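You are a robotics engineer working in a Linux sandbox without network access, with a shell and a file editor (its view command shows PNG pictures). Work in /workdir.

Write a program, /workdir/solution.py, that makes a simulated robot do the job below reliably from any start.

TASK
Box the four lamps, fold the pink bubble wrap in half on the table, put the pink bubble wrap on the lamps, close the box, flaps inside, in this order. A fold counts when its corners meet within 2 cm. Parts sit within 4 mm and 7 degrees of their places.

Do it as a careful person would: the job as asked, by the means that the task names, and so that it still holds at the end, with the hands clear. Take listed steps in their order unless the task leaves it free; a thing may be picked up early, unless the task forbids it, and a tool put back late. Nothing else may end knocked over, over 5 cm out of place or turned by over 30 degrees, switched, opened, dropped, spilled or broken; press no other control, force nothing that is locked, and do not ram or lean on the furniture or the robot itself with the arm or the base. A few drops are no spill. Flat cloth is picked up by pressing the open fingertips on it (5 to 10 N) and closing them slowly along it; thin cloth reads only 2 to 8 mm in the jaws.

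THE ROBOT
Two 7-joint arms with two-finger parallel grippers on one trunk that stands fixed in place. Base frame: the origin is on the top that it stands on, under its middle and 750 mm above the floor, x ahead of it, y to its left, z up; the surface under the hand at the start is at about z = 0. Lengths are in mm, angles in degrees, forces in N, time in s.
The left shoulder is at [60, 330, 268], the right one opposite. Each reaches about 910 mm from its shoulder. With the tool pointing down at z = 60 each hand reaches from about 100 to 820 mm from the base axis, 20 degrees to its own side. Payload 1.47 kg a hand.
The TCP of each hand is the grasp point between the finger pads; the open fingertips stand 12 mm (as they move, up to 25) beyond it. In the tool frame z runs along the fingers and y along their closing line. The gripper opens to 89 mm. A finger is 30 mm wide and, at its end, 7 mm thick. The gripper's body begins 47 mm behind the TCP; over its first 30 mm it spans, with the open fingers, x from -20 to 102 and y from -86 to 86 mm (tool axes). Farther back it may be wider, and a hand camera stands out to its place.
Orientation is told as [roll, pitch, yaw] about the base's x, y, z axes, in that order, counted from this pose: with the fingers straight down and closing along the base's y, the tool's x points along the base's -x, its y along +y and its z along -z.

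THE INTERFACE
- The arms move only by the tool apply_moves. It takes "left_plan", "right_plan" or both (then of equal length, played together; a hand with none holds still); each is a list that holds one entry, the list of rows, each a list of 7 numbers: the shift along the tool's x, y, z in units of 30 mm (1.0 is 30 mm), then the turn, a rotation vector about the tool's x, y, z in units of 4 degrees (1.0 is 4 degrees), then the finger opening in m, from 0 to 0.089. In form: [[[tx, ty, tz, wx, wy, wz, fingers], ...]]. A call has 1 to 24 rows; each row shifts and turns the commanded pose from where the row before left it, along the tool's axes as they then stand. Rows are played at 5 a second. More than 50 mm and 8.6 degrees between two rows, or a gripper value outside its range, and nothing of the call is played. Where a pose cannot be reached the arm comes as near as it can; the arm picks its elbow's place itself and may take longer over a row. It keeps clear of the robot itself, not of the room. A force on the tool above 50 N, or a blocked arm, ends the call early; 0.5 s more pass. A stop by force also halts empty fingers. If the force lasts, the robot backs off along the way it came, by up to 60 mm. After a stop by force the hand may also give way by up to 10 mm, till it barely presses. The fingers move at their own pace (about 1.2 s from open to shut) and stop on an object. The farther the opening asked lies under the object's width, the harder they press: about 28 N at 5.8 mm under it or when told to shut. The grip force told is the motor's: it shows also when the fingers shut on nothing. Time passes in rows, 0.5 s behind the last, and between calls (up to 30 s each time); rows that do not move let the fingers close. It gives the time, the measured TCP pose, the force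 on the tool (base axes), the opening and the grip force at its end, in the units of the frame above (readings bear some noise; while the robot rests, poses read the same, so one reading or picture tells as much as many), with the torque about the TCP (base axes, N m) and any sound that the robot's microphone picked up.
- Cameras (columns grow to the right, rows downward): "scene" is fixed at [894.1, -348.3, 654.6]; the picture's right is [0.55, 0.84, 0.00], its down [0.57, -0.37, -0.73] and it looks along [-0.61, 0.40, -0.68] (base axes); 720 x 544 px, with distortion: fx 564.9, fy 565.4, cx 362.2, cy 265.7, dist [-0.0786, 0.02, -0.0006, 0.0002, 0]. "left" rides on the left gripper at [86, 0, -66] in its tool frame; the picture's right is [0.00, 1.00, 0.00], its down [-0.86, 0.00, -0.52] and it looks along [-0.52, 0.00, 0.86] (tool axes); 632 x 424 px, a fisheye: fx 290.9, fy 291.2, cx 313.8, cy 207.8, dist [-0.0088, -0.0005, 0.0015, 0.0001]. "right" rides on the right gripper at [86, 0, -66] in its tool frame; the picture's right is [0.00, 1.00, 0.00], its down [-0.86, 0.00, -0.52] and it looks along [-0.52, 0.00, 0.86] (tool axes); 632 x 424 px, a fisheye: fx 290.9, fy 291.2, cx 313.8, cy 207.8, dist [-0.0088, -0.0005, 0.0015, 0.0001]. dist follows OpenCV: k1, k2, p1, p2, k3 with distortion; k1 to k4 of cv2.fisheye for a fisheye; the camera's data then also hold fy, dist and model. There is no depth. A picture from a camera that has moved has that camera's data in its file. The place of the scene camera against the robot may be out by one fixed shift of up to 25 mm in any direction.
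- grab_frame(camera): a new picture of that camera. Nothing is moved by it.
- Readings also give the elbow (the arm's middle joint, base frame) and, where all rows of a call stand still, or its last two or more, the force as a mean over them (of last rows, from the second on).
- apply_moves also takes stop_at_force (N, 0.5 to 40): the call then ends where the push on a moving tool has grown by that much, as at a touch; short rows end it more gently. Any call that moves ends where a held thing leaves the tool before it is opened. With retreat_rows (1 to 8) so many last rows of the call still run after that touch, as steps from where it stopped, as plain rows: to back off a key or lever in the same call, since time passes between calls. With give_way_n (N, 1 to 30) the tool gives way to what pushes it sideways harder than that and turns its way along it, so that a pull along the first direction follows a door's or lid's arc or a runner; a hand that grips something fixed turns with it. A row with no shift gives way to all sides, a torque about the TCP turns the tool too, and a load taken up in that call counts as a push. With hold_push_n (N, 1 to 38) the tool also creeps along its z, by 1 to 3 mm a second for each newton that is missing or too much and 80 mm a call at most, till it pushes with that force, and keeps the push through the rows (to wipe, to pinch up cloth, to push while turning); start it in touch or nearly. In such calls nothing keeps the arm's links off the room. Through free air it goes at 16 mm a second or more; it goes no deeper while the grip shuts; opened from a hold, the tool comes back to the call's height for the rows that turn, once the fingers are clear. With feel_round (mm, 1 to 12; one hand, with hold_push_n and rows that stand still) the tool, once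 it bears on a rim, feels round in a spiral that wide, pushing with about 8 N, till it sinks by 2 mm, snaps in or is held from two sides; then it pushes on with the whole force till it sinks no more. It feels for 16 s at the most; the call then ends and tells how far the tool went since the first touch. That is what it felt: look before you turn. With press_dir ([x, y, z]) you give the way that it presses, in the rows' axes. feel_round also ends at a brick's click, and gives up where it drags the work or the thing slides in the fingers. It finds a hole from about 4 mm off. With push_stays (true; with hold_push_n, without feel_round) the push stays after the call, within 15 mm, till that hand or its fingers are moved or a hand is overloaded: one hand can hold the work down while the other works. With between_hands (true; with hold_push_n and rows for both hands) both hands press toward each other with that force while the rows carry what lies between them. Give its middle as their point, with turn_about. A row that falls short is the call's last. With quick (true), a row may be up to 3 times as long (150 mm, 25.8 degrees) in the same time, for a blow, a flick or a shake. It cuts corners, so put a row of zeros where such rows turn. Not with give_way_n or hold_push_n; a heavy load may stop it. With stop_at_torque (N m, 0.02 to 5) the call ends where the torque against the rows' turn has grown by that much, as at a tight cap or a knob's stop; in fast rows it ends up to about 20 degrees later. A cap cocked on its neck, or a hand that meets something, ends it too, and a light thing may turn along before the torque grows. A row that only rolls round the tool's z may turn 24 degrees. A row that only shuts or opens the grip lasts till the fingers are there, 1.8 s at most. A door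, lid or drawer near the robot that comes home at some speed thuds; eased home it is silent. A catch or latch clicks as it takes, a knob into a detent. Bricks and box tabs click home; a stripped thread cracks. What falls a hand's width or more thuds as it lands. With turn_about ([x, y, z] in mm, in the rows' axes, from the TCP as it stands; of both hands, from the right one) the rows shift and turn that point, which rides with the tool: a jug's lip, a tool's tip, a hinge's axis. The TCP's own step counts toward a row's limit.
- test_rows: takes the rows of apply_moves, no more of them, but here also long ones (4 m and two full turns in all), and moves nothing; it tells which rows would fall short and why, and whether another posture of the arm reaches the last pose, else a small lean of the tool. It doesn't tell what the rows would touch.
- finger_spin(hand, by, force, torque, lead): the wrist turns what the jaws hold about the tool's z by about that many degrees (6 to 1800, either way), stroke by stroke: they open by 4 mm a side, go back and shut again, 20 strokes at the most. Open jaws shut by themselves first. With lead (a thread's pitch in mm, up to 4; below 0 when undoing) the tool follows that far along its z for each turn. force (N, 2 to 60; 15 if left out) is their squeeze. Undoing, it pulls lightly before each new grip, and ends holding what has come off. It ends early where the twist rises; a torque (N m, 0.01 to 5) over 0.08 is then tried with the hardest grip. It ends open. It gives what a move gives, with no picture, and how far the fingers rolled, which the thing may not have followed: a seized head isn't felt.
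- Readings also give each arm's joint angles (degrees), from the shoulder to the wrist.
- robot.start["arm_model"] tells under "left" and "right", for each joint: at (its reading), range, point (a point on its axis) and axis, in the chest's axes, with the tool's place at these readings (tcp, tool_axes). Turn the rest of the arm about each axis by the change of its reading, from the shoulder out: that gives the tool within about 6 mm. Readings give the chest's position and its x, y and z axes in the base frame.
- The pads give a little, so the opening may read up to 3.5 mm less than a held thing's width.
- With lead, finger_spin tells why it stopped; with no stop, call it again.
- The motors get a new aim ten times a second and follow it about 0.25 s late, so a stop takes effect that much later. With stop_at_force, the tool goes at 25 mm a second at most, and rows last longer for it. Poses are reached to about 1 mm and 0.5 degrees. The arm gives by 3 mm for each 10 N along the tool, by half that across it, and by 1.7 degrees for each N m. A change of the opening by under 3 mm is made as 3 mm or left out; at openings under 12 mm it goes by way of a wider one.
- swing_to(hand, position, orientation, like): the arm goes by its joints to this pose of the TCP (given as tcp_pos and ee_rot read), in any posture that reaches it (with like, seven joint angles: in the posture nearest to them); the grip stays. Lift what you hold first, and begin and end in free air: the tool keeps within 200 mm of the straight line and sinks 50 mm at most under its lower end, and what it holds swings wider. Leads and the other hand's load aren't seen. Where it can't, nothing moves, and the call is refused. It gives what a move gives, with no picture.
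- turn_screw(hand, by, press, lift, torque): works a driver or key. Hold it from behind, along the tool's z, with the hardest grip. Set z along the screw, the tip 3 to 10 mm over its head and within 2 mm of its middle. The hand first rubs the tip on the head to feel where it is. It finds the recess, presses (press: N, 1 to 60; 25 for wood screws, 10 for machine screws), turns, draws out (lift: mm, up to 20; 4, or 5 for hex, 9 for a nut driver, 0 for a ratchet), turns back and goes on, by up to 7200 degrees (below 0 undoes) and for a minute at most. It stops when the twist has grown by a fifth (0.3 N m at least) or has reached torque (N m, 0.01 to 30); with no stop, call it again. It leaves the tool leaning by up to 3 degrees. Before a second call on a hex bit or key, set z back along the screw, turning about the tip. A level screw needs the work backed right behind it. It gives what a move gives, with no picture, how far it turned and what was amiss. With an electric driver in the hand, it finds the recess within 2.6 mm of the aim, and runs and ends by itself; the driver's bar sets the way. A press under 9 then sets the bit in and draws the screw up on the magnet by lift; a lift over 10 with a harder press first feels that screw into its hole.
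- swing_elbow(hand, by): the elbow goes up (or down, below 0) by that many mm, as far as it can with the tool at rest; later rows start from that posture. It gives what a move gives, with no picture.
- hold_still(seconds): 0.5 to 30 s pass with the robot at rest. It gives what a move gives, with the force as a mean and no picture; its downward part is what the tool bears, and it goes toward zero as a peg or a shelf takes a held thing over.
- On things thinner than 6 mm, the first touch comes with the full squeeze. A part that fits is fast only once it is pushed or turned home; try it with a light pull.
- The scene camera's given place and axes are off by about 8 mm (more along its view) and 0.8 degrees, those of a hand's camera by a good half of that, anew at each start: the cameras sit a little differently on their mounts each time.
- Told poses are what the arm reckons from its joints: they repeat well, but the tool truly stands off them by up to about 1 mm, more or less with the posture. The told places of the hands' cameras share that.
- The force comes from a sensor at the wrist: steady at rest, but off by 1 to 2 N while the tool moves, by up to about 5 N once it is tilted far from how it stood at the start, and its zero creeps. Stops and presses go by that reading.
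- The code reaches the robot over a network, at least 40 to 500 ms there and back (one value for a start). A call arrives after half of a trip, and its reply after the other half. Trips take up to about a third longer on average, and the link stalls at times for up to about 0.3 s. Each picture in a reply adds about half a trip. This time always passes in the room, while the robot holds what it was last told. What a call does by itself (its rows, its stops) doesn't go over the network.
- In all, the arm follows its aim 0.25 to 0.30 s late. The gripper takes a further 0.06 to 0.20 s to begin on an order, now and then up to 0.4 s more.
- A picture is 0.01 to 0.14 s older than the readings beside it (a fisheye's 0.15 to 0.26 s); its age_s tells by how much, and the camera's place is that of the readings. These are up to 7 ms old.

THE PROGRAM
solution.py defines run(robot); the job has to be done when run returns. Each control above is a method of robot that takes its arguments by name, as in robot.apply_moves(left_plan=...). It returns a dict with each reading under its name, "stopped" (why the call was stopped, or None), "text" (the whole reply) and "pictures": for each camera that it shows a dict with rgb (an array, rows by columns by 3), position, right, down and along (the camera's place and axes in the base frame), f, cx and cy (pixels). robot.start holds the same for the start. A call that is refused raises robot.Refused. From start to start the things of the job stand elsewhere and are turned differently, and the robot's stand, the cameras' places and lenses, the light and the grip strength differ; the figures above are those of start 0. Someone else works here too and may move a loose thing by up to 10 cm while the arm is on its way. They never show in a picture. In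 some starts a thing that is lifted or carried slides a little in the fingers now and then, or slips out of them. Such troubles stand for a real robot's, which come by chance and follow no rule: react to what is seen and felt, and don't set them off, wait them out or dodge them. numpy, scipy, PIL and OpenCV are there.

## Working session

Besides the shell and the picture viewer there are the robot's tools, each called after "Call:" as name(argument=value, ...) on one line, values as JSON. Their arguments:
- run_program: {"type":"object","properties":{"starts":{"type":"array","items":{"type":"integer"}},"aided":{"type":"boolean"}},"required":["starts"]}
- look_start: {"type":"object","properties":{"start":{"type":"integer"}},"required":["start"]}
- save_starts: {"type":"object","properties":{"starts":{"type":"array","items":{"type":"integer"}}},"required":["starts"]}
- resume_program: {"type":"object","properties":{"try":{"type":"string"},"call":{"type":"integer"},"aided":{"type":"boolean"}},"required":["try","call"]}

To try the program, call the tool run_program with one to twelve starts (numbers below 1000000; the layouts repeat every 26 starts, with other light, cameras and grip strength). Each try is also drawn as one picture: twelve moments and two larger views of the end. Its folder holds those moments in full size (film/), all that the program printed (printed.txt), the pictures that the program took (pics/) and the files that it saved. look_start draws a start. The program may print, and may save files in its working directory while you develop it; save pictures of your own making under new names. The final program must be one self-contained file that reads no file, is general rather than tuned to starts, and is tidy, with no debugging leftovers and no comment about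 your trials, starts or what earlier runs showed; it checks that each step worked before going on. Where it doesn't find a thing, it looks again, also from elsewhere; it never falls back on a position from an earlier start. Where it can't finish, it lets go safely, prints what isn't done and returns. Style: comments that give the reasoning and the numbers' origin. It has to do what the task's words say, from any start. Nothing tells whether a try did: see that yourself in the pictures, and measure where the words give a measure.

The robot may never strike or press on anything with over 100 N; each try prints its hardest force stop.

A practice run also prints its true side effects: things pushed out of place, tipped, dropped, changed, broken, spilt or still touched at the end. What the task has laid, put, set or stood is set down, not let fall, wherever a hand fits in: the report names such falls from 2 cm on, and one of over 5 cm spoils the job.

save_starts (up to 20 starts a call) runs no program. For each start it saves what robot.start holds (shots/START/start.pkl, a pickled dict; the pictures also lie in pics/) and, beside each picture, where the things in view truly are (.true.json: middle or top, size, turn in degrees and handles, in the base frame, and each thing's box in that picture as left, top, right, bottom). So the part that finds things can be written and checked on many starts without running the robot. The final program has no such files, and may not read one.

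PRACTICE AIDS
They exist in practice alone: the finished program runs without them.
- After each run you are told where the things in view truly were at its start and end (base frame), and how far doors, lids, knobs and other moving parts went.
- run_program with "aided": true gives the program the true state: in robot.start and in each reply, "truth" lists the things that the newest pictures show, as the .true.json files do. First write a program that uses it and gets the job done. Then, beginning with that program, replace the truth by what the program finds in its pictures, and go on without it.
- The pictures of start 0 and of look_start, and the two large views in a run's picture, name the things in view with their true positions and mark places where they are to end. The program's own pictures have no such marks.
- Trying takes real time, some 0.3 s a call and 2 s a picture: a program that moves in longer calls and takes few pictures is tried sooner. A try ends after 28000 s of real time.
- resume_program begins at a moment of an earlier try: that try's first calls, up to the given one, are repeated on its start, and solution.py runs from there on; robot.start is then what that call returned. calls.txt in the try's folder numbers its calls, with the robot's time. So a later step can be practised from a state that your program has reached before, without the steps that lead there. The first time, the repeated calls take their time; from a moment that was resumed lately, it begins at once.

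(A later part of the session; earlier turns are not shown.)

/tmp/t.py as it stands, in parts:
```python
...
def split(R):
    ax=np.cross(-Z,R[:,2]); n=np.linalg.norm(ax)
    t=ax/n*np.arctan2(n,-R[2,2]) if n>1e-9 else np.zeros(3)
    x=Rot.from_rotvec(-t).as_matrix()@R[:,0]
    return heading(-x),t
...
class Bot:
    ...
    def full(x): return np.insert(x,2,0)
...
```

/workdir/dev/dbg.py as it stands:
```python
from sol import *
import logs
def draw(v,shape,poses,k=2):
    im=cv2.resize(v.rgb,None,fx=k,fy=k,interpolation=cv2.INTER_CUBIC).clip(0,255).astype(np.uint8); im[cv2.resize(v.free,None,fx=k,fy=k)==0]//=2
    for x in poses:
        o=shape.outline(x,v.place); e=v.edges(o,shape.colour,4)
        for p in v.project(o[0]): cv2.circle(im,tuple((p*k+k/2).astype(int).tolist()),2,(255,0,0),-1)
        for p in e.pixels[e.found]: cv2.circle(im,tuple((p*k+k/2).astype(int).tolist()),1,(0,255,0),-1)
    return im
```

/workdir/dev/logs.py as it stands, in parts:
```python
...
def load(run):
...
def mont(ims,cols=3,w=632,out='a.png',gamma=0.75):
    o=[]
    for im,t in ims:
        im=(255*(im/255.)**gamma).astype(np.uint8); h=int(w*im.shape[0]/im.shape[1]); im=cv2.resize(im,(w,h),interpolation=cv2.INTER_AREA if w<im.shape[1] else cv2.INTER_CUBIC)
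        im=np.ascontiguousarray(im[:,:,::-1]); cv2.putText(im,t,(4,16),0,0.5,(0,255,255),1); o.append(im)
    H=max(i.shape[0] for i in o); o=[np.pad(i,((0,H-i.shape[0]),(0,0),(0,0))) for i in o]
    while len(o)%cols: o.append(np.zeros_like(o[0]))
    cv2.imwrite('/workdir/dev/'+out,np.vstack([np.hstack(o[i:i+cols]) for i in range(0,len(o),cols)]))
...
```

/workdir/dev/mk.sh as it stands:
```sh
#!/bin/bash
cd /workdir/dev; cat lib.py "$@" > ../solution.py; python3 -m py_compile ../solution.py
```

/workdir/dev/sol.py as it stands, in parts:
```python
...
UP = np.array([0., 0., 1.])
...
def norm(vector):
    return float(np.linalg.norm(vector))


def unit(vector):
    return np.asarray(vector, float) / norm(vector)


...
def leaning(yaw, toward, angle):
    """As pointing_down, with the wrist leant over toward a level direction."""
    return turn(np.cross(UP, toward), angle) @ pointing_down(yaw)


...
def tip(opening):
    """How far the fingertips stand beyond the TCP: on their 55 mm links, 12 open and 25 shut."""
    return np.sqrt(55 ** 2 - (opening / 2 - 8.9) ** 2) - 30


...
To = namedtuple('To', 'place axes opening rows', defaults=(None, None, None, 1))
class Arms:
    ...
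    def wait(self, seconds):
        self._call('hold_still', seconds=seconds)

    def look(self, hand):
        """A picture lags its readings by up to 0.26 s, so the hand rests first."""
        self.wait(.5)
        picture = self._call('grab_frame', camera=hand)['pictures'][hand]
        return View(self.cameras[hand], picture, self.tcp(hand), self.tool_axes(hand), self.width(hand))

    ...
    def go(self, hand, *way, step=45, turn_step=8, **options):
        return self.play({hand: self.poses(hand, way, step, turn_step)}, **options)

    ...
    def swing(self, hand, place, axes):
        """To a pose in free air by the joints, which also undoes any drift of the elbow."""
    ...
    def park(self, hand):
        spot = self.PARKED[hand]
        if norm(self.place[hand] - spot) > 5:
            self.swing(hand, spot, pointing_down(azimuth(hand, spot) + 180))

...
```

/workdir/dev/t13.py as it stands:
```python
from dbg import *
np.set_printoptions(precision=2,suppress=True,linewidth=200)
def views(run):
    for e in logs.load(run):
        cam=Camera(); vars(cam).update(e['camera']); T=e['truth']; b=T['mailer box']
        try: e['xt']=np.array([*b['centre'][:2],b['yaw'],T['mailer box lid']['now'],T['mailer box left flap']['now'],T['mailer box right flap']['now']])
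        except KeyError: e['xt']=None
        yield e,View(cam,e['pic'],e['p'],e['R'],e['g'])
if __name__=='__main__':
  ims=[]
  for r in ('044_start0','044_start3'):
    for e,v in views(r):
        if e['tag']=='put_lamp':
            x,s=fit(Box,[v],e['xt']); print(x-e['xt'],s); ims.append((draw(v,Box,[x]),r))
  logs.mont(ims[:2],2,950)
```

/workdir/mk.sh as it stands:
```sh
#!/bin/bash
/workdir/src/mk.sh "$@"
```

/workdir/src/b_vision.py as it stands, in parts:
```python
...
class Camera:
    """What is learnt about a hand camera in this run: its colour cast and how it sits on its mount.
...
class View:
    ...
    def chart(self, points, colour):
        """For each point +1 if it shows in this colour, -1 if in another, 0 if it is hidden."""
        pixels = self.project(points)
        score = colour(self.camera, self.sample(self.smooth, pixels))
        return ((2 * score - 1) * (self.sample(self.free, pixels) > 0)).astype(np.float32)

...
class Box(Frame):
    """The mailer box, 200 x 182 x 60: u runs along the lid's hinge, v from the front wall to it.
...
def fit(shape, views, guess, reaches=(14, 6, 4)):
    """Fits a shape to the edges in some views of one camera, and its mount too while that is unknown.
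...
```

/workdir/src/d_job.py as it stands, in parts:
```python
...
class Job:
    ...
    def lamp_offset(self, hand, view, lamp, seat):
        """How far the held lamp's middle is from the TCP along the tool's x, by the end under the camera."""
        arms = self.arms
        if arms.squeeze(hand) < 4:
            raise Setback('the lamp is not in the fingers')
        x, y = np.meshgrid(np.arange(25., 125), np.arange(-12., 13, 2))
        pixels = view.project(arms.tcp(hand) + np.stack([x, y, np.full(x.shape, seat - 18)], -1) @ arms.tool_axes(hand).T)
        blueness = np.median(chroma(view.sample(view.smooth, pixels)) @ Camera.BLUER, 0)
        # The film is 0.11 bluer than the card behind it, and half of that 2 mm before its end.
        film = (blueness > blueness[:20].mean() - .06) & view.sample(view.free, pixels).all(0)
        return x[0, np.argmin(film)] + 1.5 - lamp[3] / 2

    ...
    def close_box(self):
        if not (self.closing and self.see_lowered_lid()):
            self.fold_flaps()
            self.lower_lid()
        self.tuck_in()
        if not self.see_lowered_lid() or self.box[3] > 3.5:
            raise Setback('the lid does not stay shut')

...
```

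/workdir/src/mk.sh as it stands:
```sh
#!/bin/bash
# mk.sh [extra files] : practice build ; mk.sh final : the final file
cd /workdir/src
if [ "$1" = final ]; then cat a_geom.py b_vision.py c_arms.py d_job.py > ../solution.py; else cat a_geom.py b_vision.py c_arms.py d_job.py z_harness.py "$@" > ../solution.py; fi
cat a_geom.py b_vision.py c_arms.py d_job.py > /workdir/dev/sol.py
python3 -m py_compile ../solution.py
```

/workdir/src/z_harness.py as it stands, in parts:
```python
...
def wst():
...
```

View /workdir/dev/a.png

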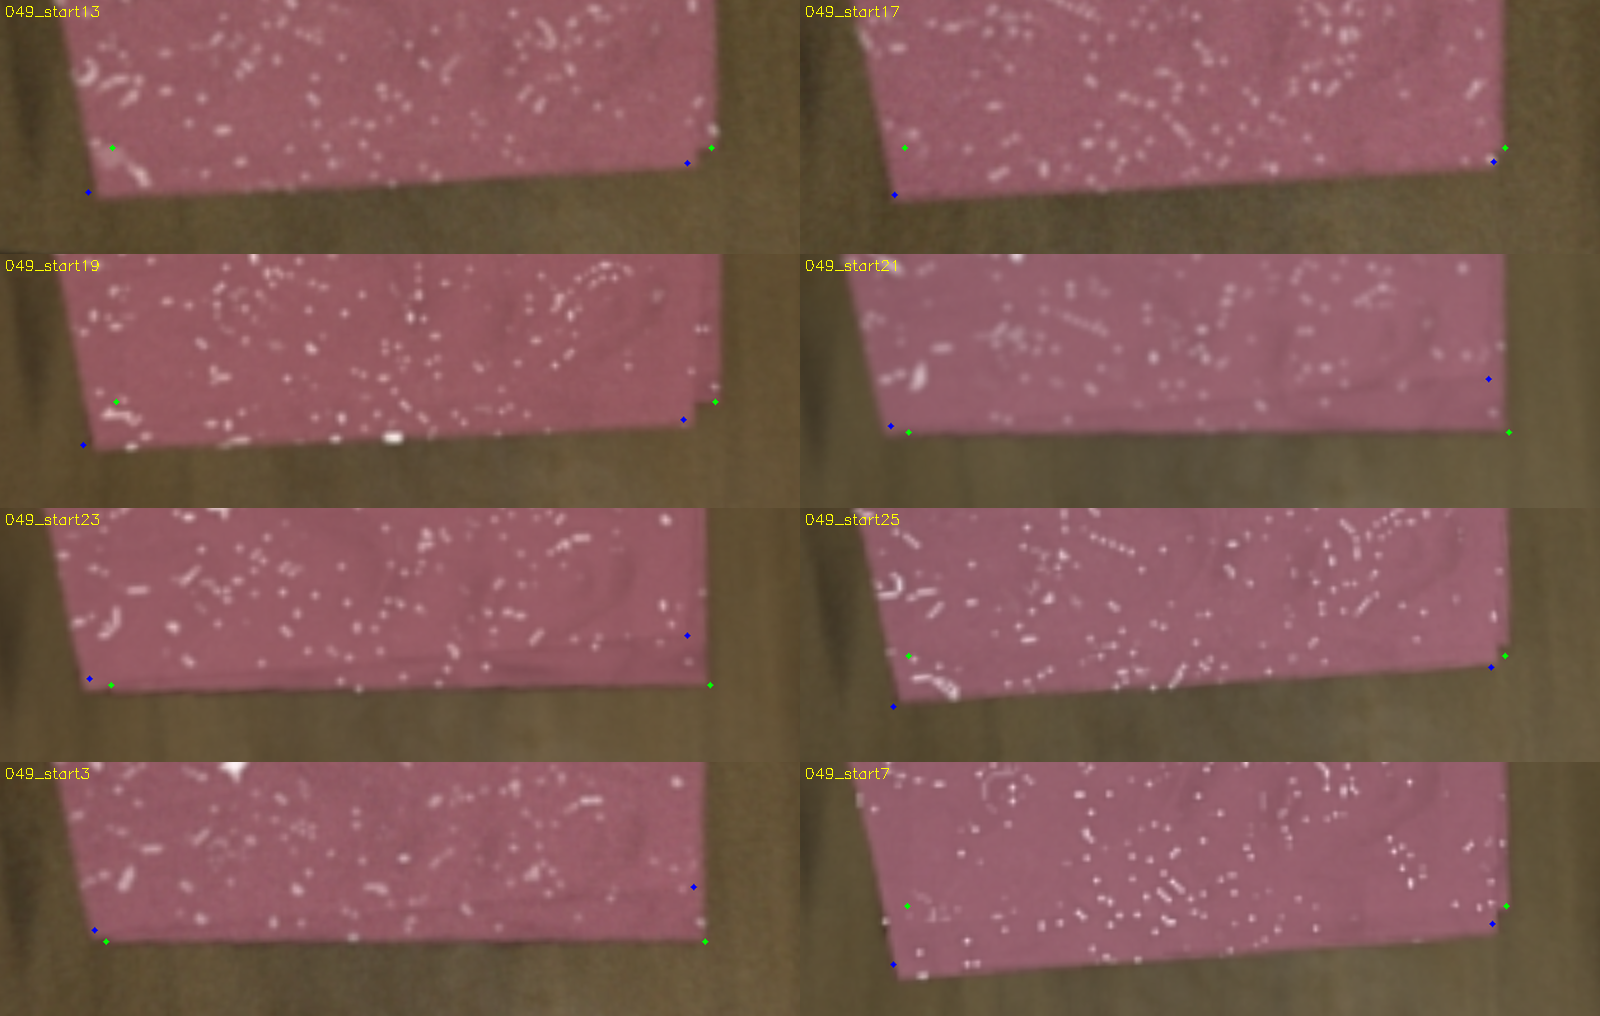

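```bash
cd /workdir/src; sed -i 's/return x\[0, np.argmin(film)\] + 1.5 - lamp/return x[0, np.argmin(film)] + 1 - lamp/' d_job.py; grep -E "lay_in_box|cover_lamps" ../runs/049_start3/notes.txt ../runs/049_start21/notes.txt | cut -c1-220
cat > ../x/b1.py <<'E'
def body(job):
    arms, box = job.arms, Box(job.box)
    arms.park('right')
    axes = leaning(box.yaw + 180, box.v, 30)
    def at(u, v, z): return To(box.at(u, v, z) - axes[:, 2] * tip(0), axes, 0)
    arms.swing('left', at(40, 30, 200).place, axes)
    print('start', wst())
    for u, v, z, k in ((45, 30, 66, 8), (45, 30, 66, 8), (0, 30, 62, 8), (45, 0, 56, 8)):
        arms.go('left', at(u, v, 110)._replace(rows=5))
        arms.go('left', at(u, v, z), step=8); arms.wait(.5); print(' down', wst())
        arms.go('left', at(u, v - k, z), step=3); arms.wait(.5); print(' drawn', wst())
        arms.go('left', at(u, v - k, 110), step=8); arms.look('left'); print(u, v, z, k, wst())
    arms.park('left')
    job.close_box(); print('END', wst())
E
python3 res.py ../x/b1.py 049_start3:$(grep -E "^cover_lamps" ../runs/049_start3/notes.txt | sed 's/.*-\([0-9]*\) t[0-9]* .*/\1/')
```

```text
../runs/049_start3/notes.txt:  lay_in_box 236-244 t378  wrap top85 dx+2 dy+12 rot+21 gaps 6 23 in box c(7,-2) yaw-4 (-77,-69,40) (-74,-68,45) (90,-58,48) (87,-81,42) boxerr [ 0.1  0.3 -0. ] le181 li185 ri152 tu68
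../runs/049_start3/notes.txt:cover_lamps 199-248 t383  wrap top85 dx+2 dy+12 rot+21 gaps 6 23 in box c(7,-2) yaw-4 (-77,-69,40) (-74,-68,45) (90,-58,48) (87,-81,42) boxerr [ 0.2  0.5 -0. ] le181 li185 ri152 tu68
../runs/049_start21/notes.txt:  lay_in_box 222-230 t344  wrap top87 dx-4 dy+2 rot+17 gaps 8 14 in box c(3,-5) yaw-4 (-78,-66,41) (-83,-72,44) (82,-67,50) (86,-79,45) boxerr [-2.7 -1.1  0.4] le181 li187 ri152 tu68
../runs/049_start21/notes.txt:cover_lamps 185-234 t349  wrap top87 dx-4 dy+2 rot+17 gaps 8 14 in box c(3,-5) yaw-4 (-78,-66,41) (-83,-72,44) (82,-67,50) (86,-79,45) boxerr [-0.1  0.5  0.3] le181 li187 ri152 tu68
049_start3:248 248 wrap_is_inside 383.5
```

Call:
resume_program(try="049_start3", call=248, aided=true)

```text
start 3: the program ran to its end; ended at 593 s after 87 calls; force stops 0; side effects: none; picture: runs/051_start3/film.png
truly, at the start (base frame, mm): mailer box middle [251.0, -189.0, 30.0], turned -74.0 degrees; long wrapped lamp middle [271.0, 253.0, 21.0], turned 85.0 degrees; short wrapped lamp middle [384.0, 180.0, 21.0], turned -91.0 degrees; long wrapped lamp middle [309.0, 111.0, 21.0], turned -95.0 degrees; long wrapped lamp middle [367.0, 4.0, 21.0], turned -78.0 degrees; pink bubble wrap middle [537.0, 158.0, 2.0], its own corners [[455.0, 313.0, 2.0], [455.0, 3.0, 3.0], [619.0, 3.0, 2.0], [620.0, 313.0, 2.0]], 100% lying open; table top [350.0, 50.0, 0.0], turned -90.0 degrees; lamps top [251.0, -189.0, 45.0], turned -74.0 degrees; mailer box lid middle [424.0, -139.0, 61.0], turned to 180.4 degrees (shut 0.0, open 180.0); mailer box tuck flap middle [513.0, -112.0, 75.0], turned to 68.0 degrees (shut 90.0, open 0.0); mailer box right flap middle [290.0, -316.0, 76.0], turned to 152.0 degrees (shut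 0.0, open 180.0); mailer box left flap middle [215.0, -56.0, 58.0], turned to 180.1 degrees (shut 0.0, open 180.0); white weighing tray middle [295.0, 358.0, 13.0], turned -90.0 degrees; marker pen middle [460.0, 470.0, 9.0], turned -70.0 degrees; green pass sticker middle [350.0, 458.0, 1.0], turned -70.0 degrees; green pass sticker middle [300.0, 455.0, 1.0], turned -80.0 degrees
truly, at the end (base frame, mm): mailer box middle [480.0, -76.0, 30.0], turned -1.0 degrees; long wrapped lamp middle [553.0, -79.0, 24.0], turned -179.0 degrees; short wrapped lamp middle [462.0, -79.0, 24.0], turned -4.0 degrees; long wrapped lamp middle [509.0, -78.0, 24.0], turned -3.0 degrees; long wrapped lamp middle [408.0, -74.0, 24.0], turned 3.0 degrees; pink bubble wrap middle [476.0, -77.0, 49.0], its own corners [[397.0, -147.0, 41.0], [389.0, -141.0, 46.0], [554.0, -138.0, 49.0], [561.0, -155.0, 42.0]], 51% lying open; table top [350.0, 50.0, 0.0], turned -90.0 degrees; lamps top [480.0, -76.0, 45.0], turned -1.0 degrees; mailer box left flap middle [417.0, -73.0, 59.0], turned to 1.0 degrees (shut 0.0, open 180.0); mailer box lid middle [480.0, -74.0, 62.0], turned to 0.0 degrees (shut 0.0, open 180.0); mailer box right flap middle [543.0, -74.0, 59.0], turned to 1.0 degrees (shut 0.0, open 180.0); mailer box tuck flap middle [479.0, -163.0, 46.0], turned to 87.1 degrees (shut 90.0, open 0.0); parcel scale tare button middle [238.0, 591.0, 19.0], slid to -0.0 (shut 0.0, open 2.0); parcel scale middle [345.0, 665.0, 9.0], turned -90.0 degrees; green pass sticker middle [250.0, 451.0, 1.0], turned -90.0 degrees; green pass sticker middle [300.0, 455.0, 1.0], turned -80.0 degrees
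truly, parts that move: mailer box lid turns from 0 (shut) to 180 (open) degrees: 180.4 at the start, 0 to 186 on the way, 0 at the end; mailer box tuck flap turns from 90 (shut) to 0 (open) degrees: 68 at the start, 0 to 87.1 on the way, 87.1 at the end; mailer box right flap turns from 0 (shut) to 180 (open) degrees: 152 at the start, -0 to 152.6 on the way, 1 at the end; mailer box left flap turns from 0 (shut) to 180 (open) degrees: 180.1 at the start, -0 to 180.6 on the way, 1 at the end; parcel scale tare button slides from 0 (shut) to 2 (open) mm: -0 at the start, -0 to -0 on the way, -0 at the end; print key slides from 0 (shut) to 3 (open) mm: -0 at the start, -0 to -0 on the way, -0 at the end
049_start3:248
start wrap top85 dx+2 dy+12 rot+21 gaps 6 23 in box c(7,-2) yaw-4 (-77,-69,40) (-74,-68,45) (90,-58,48) (87,-81,42)
 down wrap top84 dx-0 dy+6 rot+13 gaps 11 15 in box c(7,-1) yaw-3 (-77,-69,41) (-77,-69,52) (87,-66,48) (88,-80,42)
 drawn wrap top88 dx-3 dy+1 rot+10 gaps 12 9 in box c(6,-5) yaw-4 (-77,-68,41) (-81,-72,52) (84,-73,47) (87,-80,42)
45 30 66 8 wrap top85 dx-3 dy+14 rot+15 gaps 10 24 in box c(6,0) yaw-4 (-77,-68,41) (-80,-60,46) (85,-56,49) (87,-80,42)
 down wrap top84 dx-5 dy+10 rot+9 gaps 14 17 in box c(6,0) yaw-3 (-77,-68,41) (-82,-62,53) (83,-63,48) (88,-79,42)
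 drawn wrap top88 dx-8 dy+4 rot+5 gaps 13 12 in box c(5,-2) yaw-3 (-77,-68,41) (-84,-66,52) (80,-72,48) (88,-79,42)
45 30 66 8 wrap top86 dx-6 dy+16 rot+11 gaps 14 24 in box c(5,1) yaw-3 (-77,-68,41) (-83,-57,47) (82,-56,49) (88,-79,42)
 down wrap top79 dx-5 dy+7 rot+12 gaps 13 17 in box c(5,1) yaw-4 (-77,-65,41) (-83,-63,52) (82,-62,51) (87,-77,43)
 drawn wrap top82 dx-4 dy+4 rot+15 gaps 12 17 in box c(5,-3) yaw-3 (-76,-70,41) (-80,-73,52) (85,-67,52) (89,-80,42)
0 30 62 8 wrap top87 dx-8 dy+14 rot+10 gaps 14 23 in box c(4,0) yaw-3 (-76,-70,40) (-84,-60,46) (81,-59,50) (89,-80,42)
 down wrap top85 dx-7 dy+9 rot+10 gaps 14 18 in box c(5,-1) yaw-3 (-76,-70,41) (-83,-65,52) (82,-63,49) (89,-79,43)
 drawn wrap top87 dx-8 dy+4 rot+8 gaps 14 14 in box c(5,-7) yaw-2 (-75,-73,40) (-84,-72,51) (81,-72,48) (90,-81,43)
45 0 56 8 wrap top85 dx-7 dy+14 rot+11 gaps 14 24 in box c(5,-2) yaw-2 (-75,-73,40) (-82,-63,47) (83,-58,50) (90,-80,42)
END wrap top57 dx-8 dy+10 rot+11 gaps 11 20 in box c(-3,-1) yaw-1 (-81,-72,41) (-89,-66,46) (75,-60,49) (82,-77,42)
```

```bash
cd /workdir/dev; cat > t28.py <<'E'
from t13 import *
import glob,os,re,pickle,sys
def st(C):
    ex=unit(C[3]-C[0]); ey=np.cross(UP,ex); a,b,c,e=(C[1]-C[0])@ex,(C[1]-C[0])@ey,(C[2]-C[3])@ex,(C[2]-C[3])@ey
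    return '%+3.0f %+3.0f %+3.0f'%((a+c)/2,(b+e)/2,e-b)
for d in sorted(glob.glob('../runs/'+sys.argv[1]+'_*')):
    if not os.path.exists(d+'/log.pkl'): continue
    o=os.path.basename(d).ljust(14); prev=None; done=0
    for e in pickle.load(open(d+'/log.pkl','rb')):
        w=e['truth'].get('pink bubble wrap')
        if not w: continue
        C=np.array(w['own_corners'],float); t=e['p']+e['R'][:,2]*24; L=np.linalg.norm(C-t,axis=1)
        if e['tag']=='pinch_middle' and w['top_z']>100 or e['tag']=='lay_in_box': o+=' | hand %s bottom-top %+.1f skew %+.1f'%(L.round().astype(int),(L[0]+L[3]-L[1]-L[2])/2,(L[1]-L[2]-L[0]+L[3])/2)
        elif e['tag']=='pinch_middle': o+=' off %+.1f'%(w['centre'][1]-0)*0
        if e['tag']=='see_fold' and st(C)!=prev: prev=st(C); o+=' | T '+prev
        if e['tag']=='see_box' and 'hand' in o.split('| T')[-1] and '| T' in o and not done: o+=' | B '+st(C); done=1
    print(o)
E
python3 t28.py '04[79]'
```

```text
047_start1     | T -16 -12  +0 | T -14  +7  +3 | T -17  +4  +6 | T -20  +6  +8 | T -28  +4  -1 | T -21  +8 +13 | T -23  +9 +12
047_start10    | T -16  +8  +0 | T -27 +10  -8 | T -28 +11  -2 | T -30  +7  +0 | T -30  +9  +4 | T -28  +8 +10
047_start14    | T -12 -12  +4 | T  -9  +7 +11 | T -21  -5  +0 | T -17  +1  +8 | T -14  +3 +10 | T  -8  +4 +17 | T  -8  +5 +19
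047_start15    | T -17 -12  -3 | T -14  +3  +3 | T -15  -4  +5 | T -16  -7  +4 | T -13  -8  +9 | T -19  -4  +2 | T -17  +2  +9
047_start16    | T -11  +8  +9 | T -12  +3 +14 | T -20  +3  +4 | T -20  -1  +3 | T -14  +1 +15 | T -13  +2 +19
047_start20    | T -13 -13  +2 | T -10  +3  +6 | T -17  +2  +5 | T -17  -2  +5 | T -21  -4  +3 | T -11  -3 +16 | T -12  -3 +18
047_start8    
047_start9     | T -19 -13  -5 | T -14  +5  +3 | T -12  +5 +11 | T -15  +3 +11 | T -17  +8 +12 | T -17 +11 +15 | T -21 +12 +10
049_start13    | hand [148 153 147 154] bottom-top +0.7 skew +6.5 | T  -7  -8  +8 | hand [135 139 135 146] bottom-top +3.4 skew +7.9 | B  -4  +3 +16
049_start17    | hand [146 153 149 153] bottom-top -1.2 skew +5.6 | T  -3  -9  +9 | T  -2  +2 +12 | hand [139 142 138 148] bottom-top +3.2 skew +6.9 | B  -2  -2 +15
049_start19    | hand [147 156 148 153] bottom-top -1.3 skew +6.9 | T  -9  -9  +7 | hand [132 136 133 147] bottom-top +4.8 skew +8.7 | B -12  -5 +10
049_start21    | hand [147 153 147 155] bottom-top +0.8 skew +6.8 | T  -5  +8 +13 | hand [142 143 139 154] bottom-top +7.0 skew +8.3 | B  -5  +3 +18
049_start23    | hand [146 152 148 155] bottom-top +0.4 skew +6.1 | T  -6  +8 +12 | hand [142 144 140 153] bottom-top +5.5 skew +7.8 | B  -6  +2 +14
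049_start25    | hand [148 155 147 152] bottom-top -1.3 skew +6.2 | T  -4  -9 +11 | T  -2  +9 +14 | hand [141 144 137 150] bottom-top +4.8 skew +8.0 | B  +3  +9 +24
049_start3     | hand [147 154 148 155] bottom-top +0.2 skew +6.5 | T  -3  +9 +12 | hand [148 147 144 157] bottom-top +7.1 skew +6.2 | B  +2 +12 +21
049_start7     | hand [148 154 150 156] bottom-top -0.6 skew +6.2 | T  -4 -11 +11 | T  -4  +3 +13 | hand [138 140 140 151] bottom-top +4.7 skew +6.8 | B  -3  +1 +13
```

```bash
cd /workdir/runs; ls | tr '\n' ' '; echo; grep -i "wrap" 046_start5/trace.txt | cut -c1-200 | head -20; grep -E "wrap|SETB|pinch" 046_start5/notes.txt | grep -v draw_out | cut -c1-200 | head -20
```

```text
002_start1 004_start0 005_start9 006_start9 007_start9 008_start9 009_start35 009_start9 010_start24 010_start35 010_start9 011_start0 011_start9 012_start0 012_start12 013_start12 014_start12 015_start12 016_start12 017_start12 018_start12 019_start12 020_start12 021_start12 022_start12 023_start12 024_start12 025_start12 026_start12 027_start12 028_start12 029_start12 030_start12 031_start22 031_start24 031_start32 031_start35 031_start6 031_start9 032_start22 032_start24 032_start35 032_start9 033_start24 034_start22 034_start24 034_start32 034_start35 034_start6 034_start9 035_start9 036_start0 036_start12 036_start18 036_start20 036_start4 036_start6 037_start20 037_start22 037_start24 037_start6 037_start9 038_start12 038_start18 038_start20 038_start4 039_start12 040_start12 041_start2 041_start20 041_start27 041_start38 041_start4 041_start6 042_start27 043_start4 044_start0 044_start3 045_start0 046_start11 046_start13 046_start18 046_start24 046_start5 046_start7 047_start1 047_start10 047_start14 047_start15 047_start16 047_start20 047_start8 047_start9 048_start0 048_start1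 048_start17 048_start19 048_start2 048_start20 048_start24 048_start4 048_start5 048_start7 048_start8 048_start9 049_start13 049_start17 049_start19 049_start21 049_start23 049_start25 049_start3 049_start7 050_start104 050_start131 050_start158 050_start185 050_start212 050_start239 051_start3 
  see_wrap 56-59 t86 [558.9  19.4  10.1] w88.8 wrap top3 d(0, -309)(-1, -309) gaps 310 310
get_ready 0-72 t102  wrap top3 d(0, -309)(-1, -309) gaps 310 310 boxerr [ 0.4 -1.   0. ] le180 li181 ri152 tu68
see_fold 81-85 t130 [535.4 237.7   3.2 180.5 144. ] w69.7 wrap top42 d(-16, -23)(-17, -26) gaps 28 31
see_fold 93-97 t148 [532.6 266.7   3.9 181.2 135.2] w88.8 wrap top43 d(-15, -13)(-15, -13) gaps 21 21
see_fold 108-112 t182 [536.5 244.9   1.2 174.4 141. ] w70.4 wrap top41 d(-6, -27)(-6, -15) gaps 28 17
see_fold 120-124 t199 [535.5 257.4   1.5 177.  133.8] w88.8 wrap top41 d(-7, -18)(-7, -7) gaps 20 11
see_fold 136-140 t230 [540.5 356.5   1.3 173.1 136.6] w70.4 wrap top52 d(-2, -26)(-2, -8) gaps 26 9
see_fold 148-152 t247 [558.6 378.8  -6.2 175.2 133.3] w88.3 wrap top46 d(-1, -24)(-2, 0) gaps 25 5
see_fold 164-168 t279 [573.2 422.4 -17.2 181.3 125.7] w70.4 wrap top43 d(0, -26)(-3, 3) gaps 27 6grep: 046_start5/trace.txt: No such file or directory
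```

```bash
cd /workdir/dev; cat > t29.py <<'E'
from t13 import *
import glob,os,re
ims=[]
for d in sorted(glob.glob('../runs/049_*')):
    r=os.path.basename(d); W=np.array(re.search(r'\[(.*?)\]',[l for l in open(d+'/notes.txt') if 'take_by_fold' in l][0])[1].split(),float)
    for e,v in views(r):
        if e['tag']=='take_by_fold':
            x,s=fit(FoldedWrap,[v],W); print(r,x-W,s); ims.append((draw(v,FoldedWrap,[W]),r))
logs.mont(ims[:4],2,800)
E
python3 t29.py
```

```text
049_start13 [-8.3  -1.31 -1.75 25.83 -0.37] 0.9583333333333334
049_start17 [-15.84   1.25   1.6   28.9    5.06] 0.9583333333333334
049_start19 [-10.44  -2.18  -1.53  29.34   0.03] 0.9166666666666666
049_start21 [-18.23   4.23   0.83  36.93   4.23] 1.0
049_start23 [-16.69   4.76   0.34  37.62   4.99] 1.0
049_start25 [-17.92   3.59   1.27  35.76   3.95] 1.0
049_start3 [-17.26   4.49   0.47  36.02   5.09] 1.0
049_start7 [-19.54   1.95   2.38  35.9    8.33] 0.9583333333333334
```

View /workdir/dev/a.png

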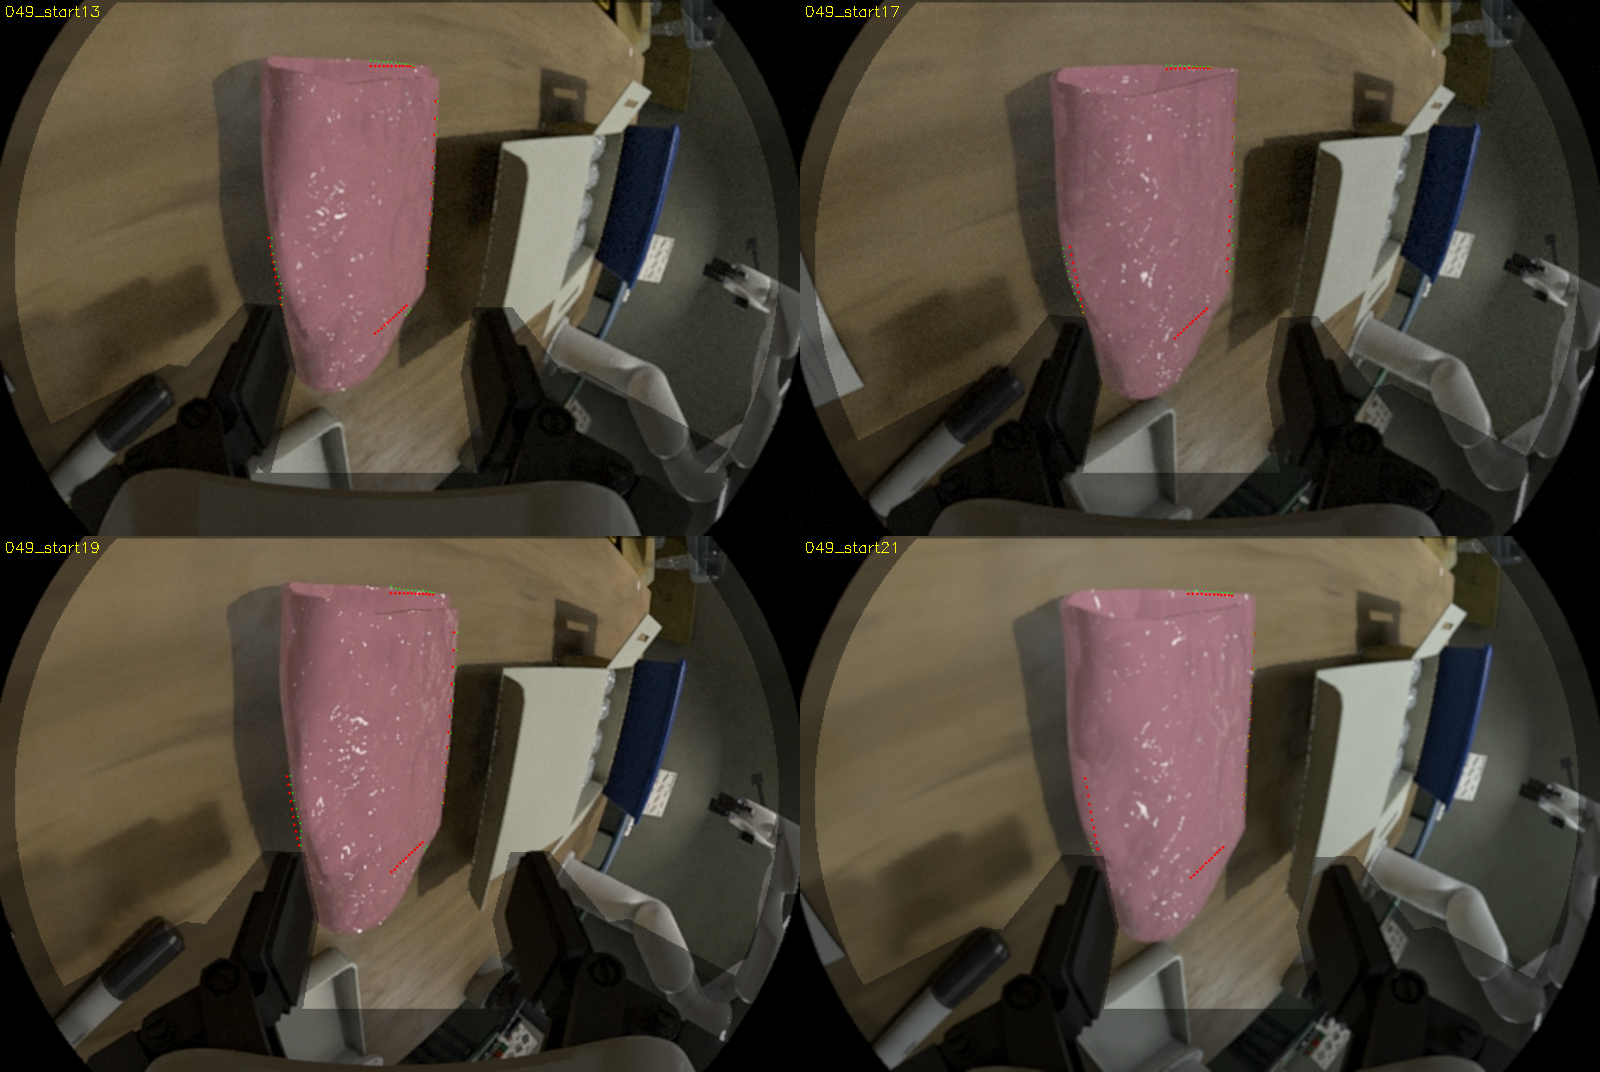

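```bash
cd /workdir/dev; cat > t30.py <<'E'
from t13 import *
import glob,os,re
ims=[]
for d in sorted(glob.glob('../runs/04[89]_*')):
    r=os.path.basename(d); N=open(d+'/notes.txt').read(); m=re.search(r'lay_in_box .*? in box (c\S+ yaw\S+)',N)
    for e,v in views(r):
        if e['tag']=='lay_in_box':
            o=[]
            for y0,z0 in ((0,10),(0,24),(20,44),(40,64),(60,84)):
                x=np.arange(20.,130); pts=e['p']+np.stack([x,np.full(x.shape,-y0*np.sign(e['R'][2,1])),np.full(x.shape,z0)],-1)@e['R'].T
                c=v.chart(pts,Camera.pink); o.append(x[np.argmax(np.cumsum(c))])
            print(r,o,m and m[1]); ims.append((e['pic']['rgb'],r))
logs.mont(ims[-6:],3,632)
E
python3 t30.py
```

```text
048_start0 [np.float64(84.0), np.float64(83.0), np.float64(81.0), np.float64(20.0), np.float64(20.0)] c(3,0) yaw-4
048_start1 [np.float64(82.0), np.float64(81.0), np.float64(20.0), np.float64(20.0), np.float64(20.0)] c(1,2) yaw-6
048_start19 [np.float64(82.0), np.float64(81.0), np.float64(81.0), np.float64(20.0), np.float64(20.0)] c(6,5) yaw-1
048_start2 [np.float64(80.0), np.float64(78.0), np.float64(20.0), np.float64(20.0), np.float64(20.0)] c(1,3) yaw-5
048_start20 [np.float64(81.0), np.float64(80.0), np.float64(78.0), np.float64(20.0), np.float64(20.0)] c(1,-2) yaw-5
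048_start24 [np.float64(82.0), np.float64(81.0), np.float64(83.0), np.float64(79.0), np.float64(75.0)] c(6,4) yaw-1
048_start4 [np.float64(81.0), np.float64(80.0), np.float64(20.0), np.float64(20.0), np.float64(20.0)] c(-1,0) yaw-6
048_start5 [np.float64(83.0), np.float64(82.0), np.float64(83.0), np.float64(20.0), np.float64(20.0)] c(3,0) yaw-4
048_start7 [np.float64(82.0), np.float64(80.0), np.float64(20.0), np.float64(20.0), np.float64(20.0)] c(-1,0) yaw-6
048_start8 [np.float64(82.0), np.float64(81.0), np.float64(20.0), np.float64(20.0), np.float64(20.0)] c(1,1) yaw-5
048_start9 [np.float64(81.0), np.float64(80.0), np.float64(75.0), np.float64(20.0), np.float64(20.0)] c(1,2) yaw-4
049_start13 [np.float64(84.0), np.float64(83.0), np.float64(86.0), np.float64(20.0), np.float64(20.0)] c(5,3) yaw-1
049_start17 [np.float64(80.0), np.float64(78.0), np.float64(82.0), np.float64(77.0), np.float64(73.0)] c(6,0) yaw-1
049_start19 [np.float64(87.0), np.float64(87.0), np.float64(90.0), np.float64(20.0), np.float64(20.0)] c(1,2) yaw-3
049_start21 [np.float64(85.0), np.float64(86.0), np.float64(20.0), np.float64(20.0), np.float64(20.0)] c(3,-5) yaw-4
049_start23 [np.float64(87.0), np.float64(87.0), np.float64(20.0), np.float64(20.0), np.float64(20.0)] c(3,-5) yaw-4
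049_start25 [np.float64(84.0), np.float64(84.0), np.float64(84.0), np.float64(20.0), np.float64(20.0)] c(7,1) yaw-3
049_start3 [np.float64(83.0), np.float64(83.0), np.float64(81.0), np.float64(20.0), np.float64(20.0)] c(7,-2) yaw-4
049_start7 [np.float64(83.0), np.float64(83.0), np.float64(85.0), np.float64(20.0), np.float64(20.0)] c(7,0) yaw0
```

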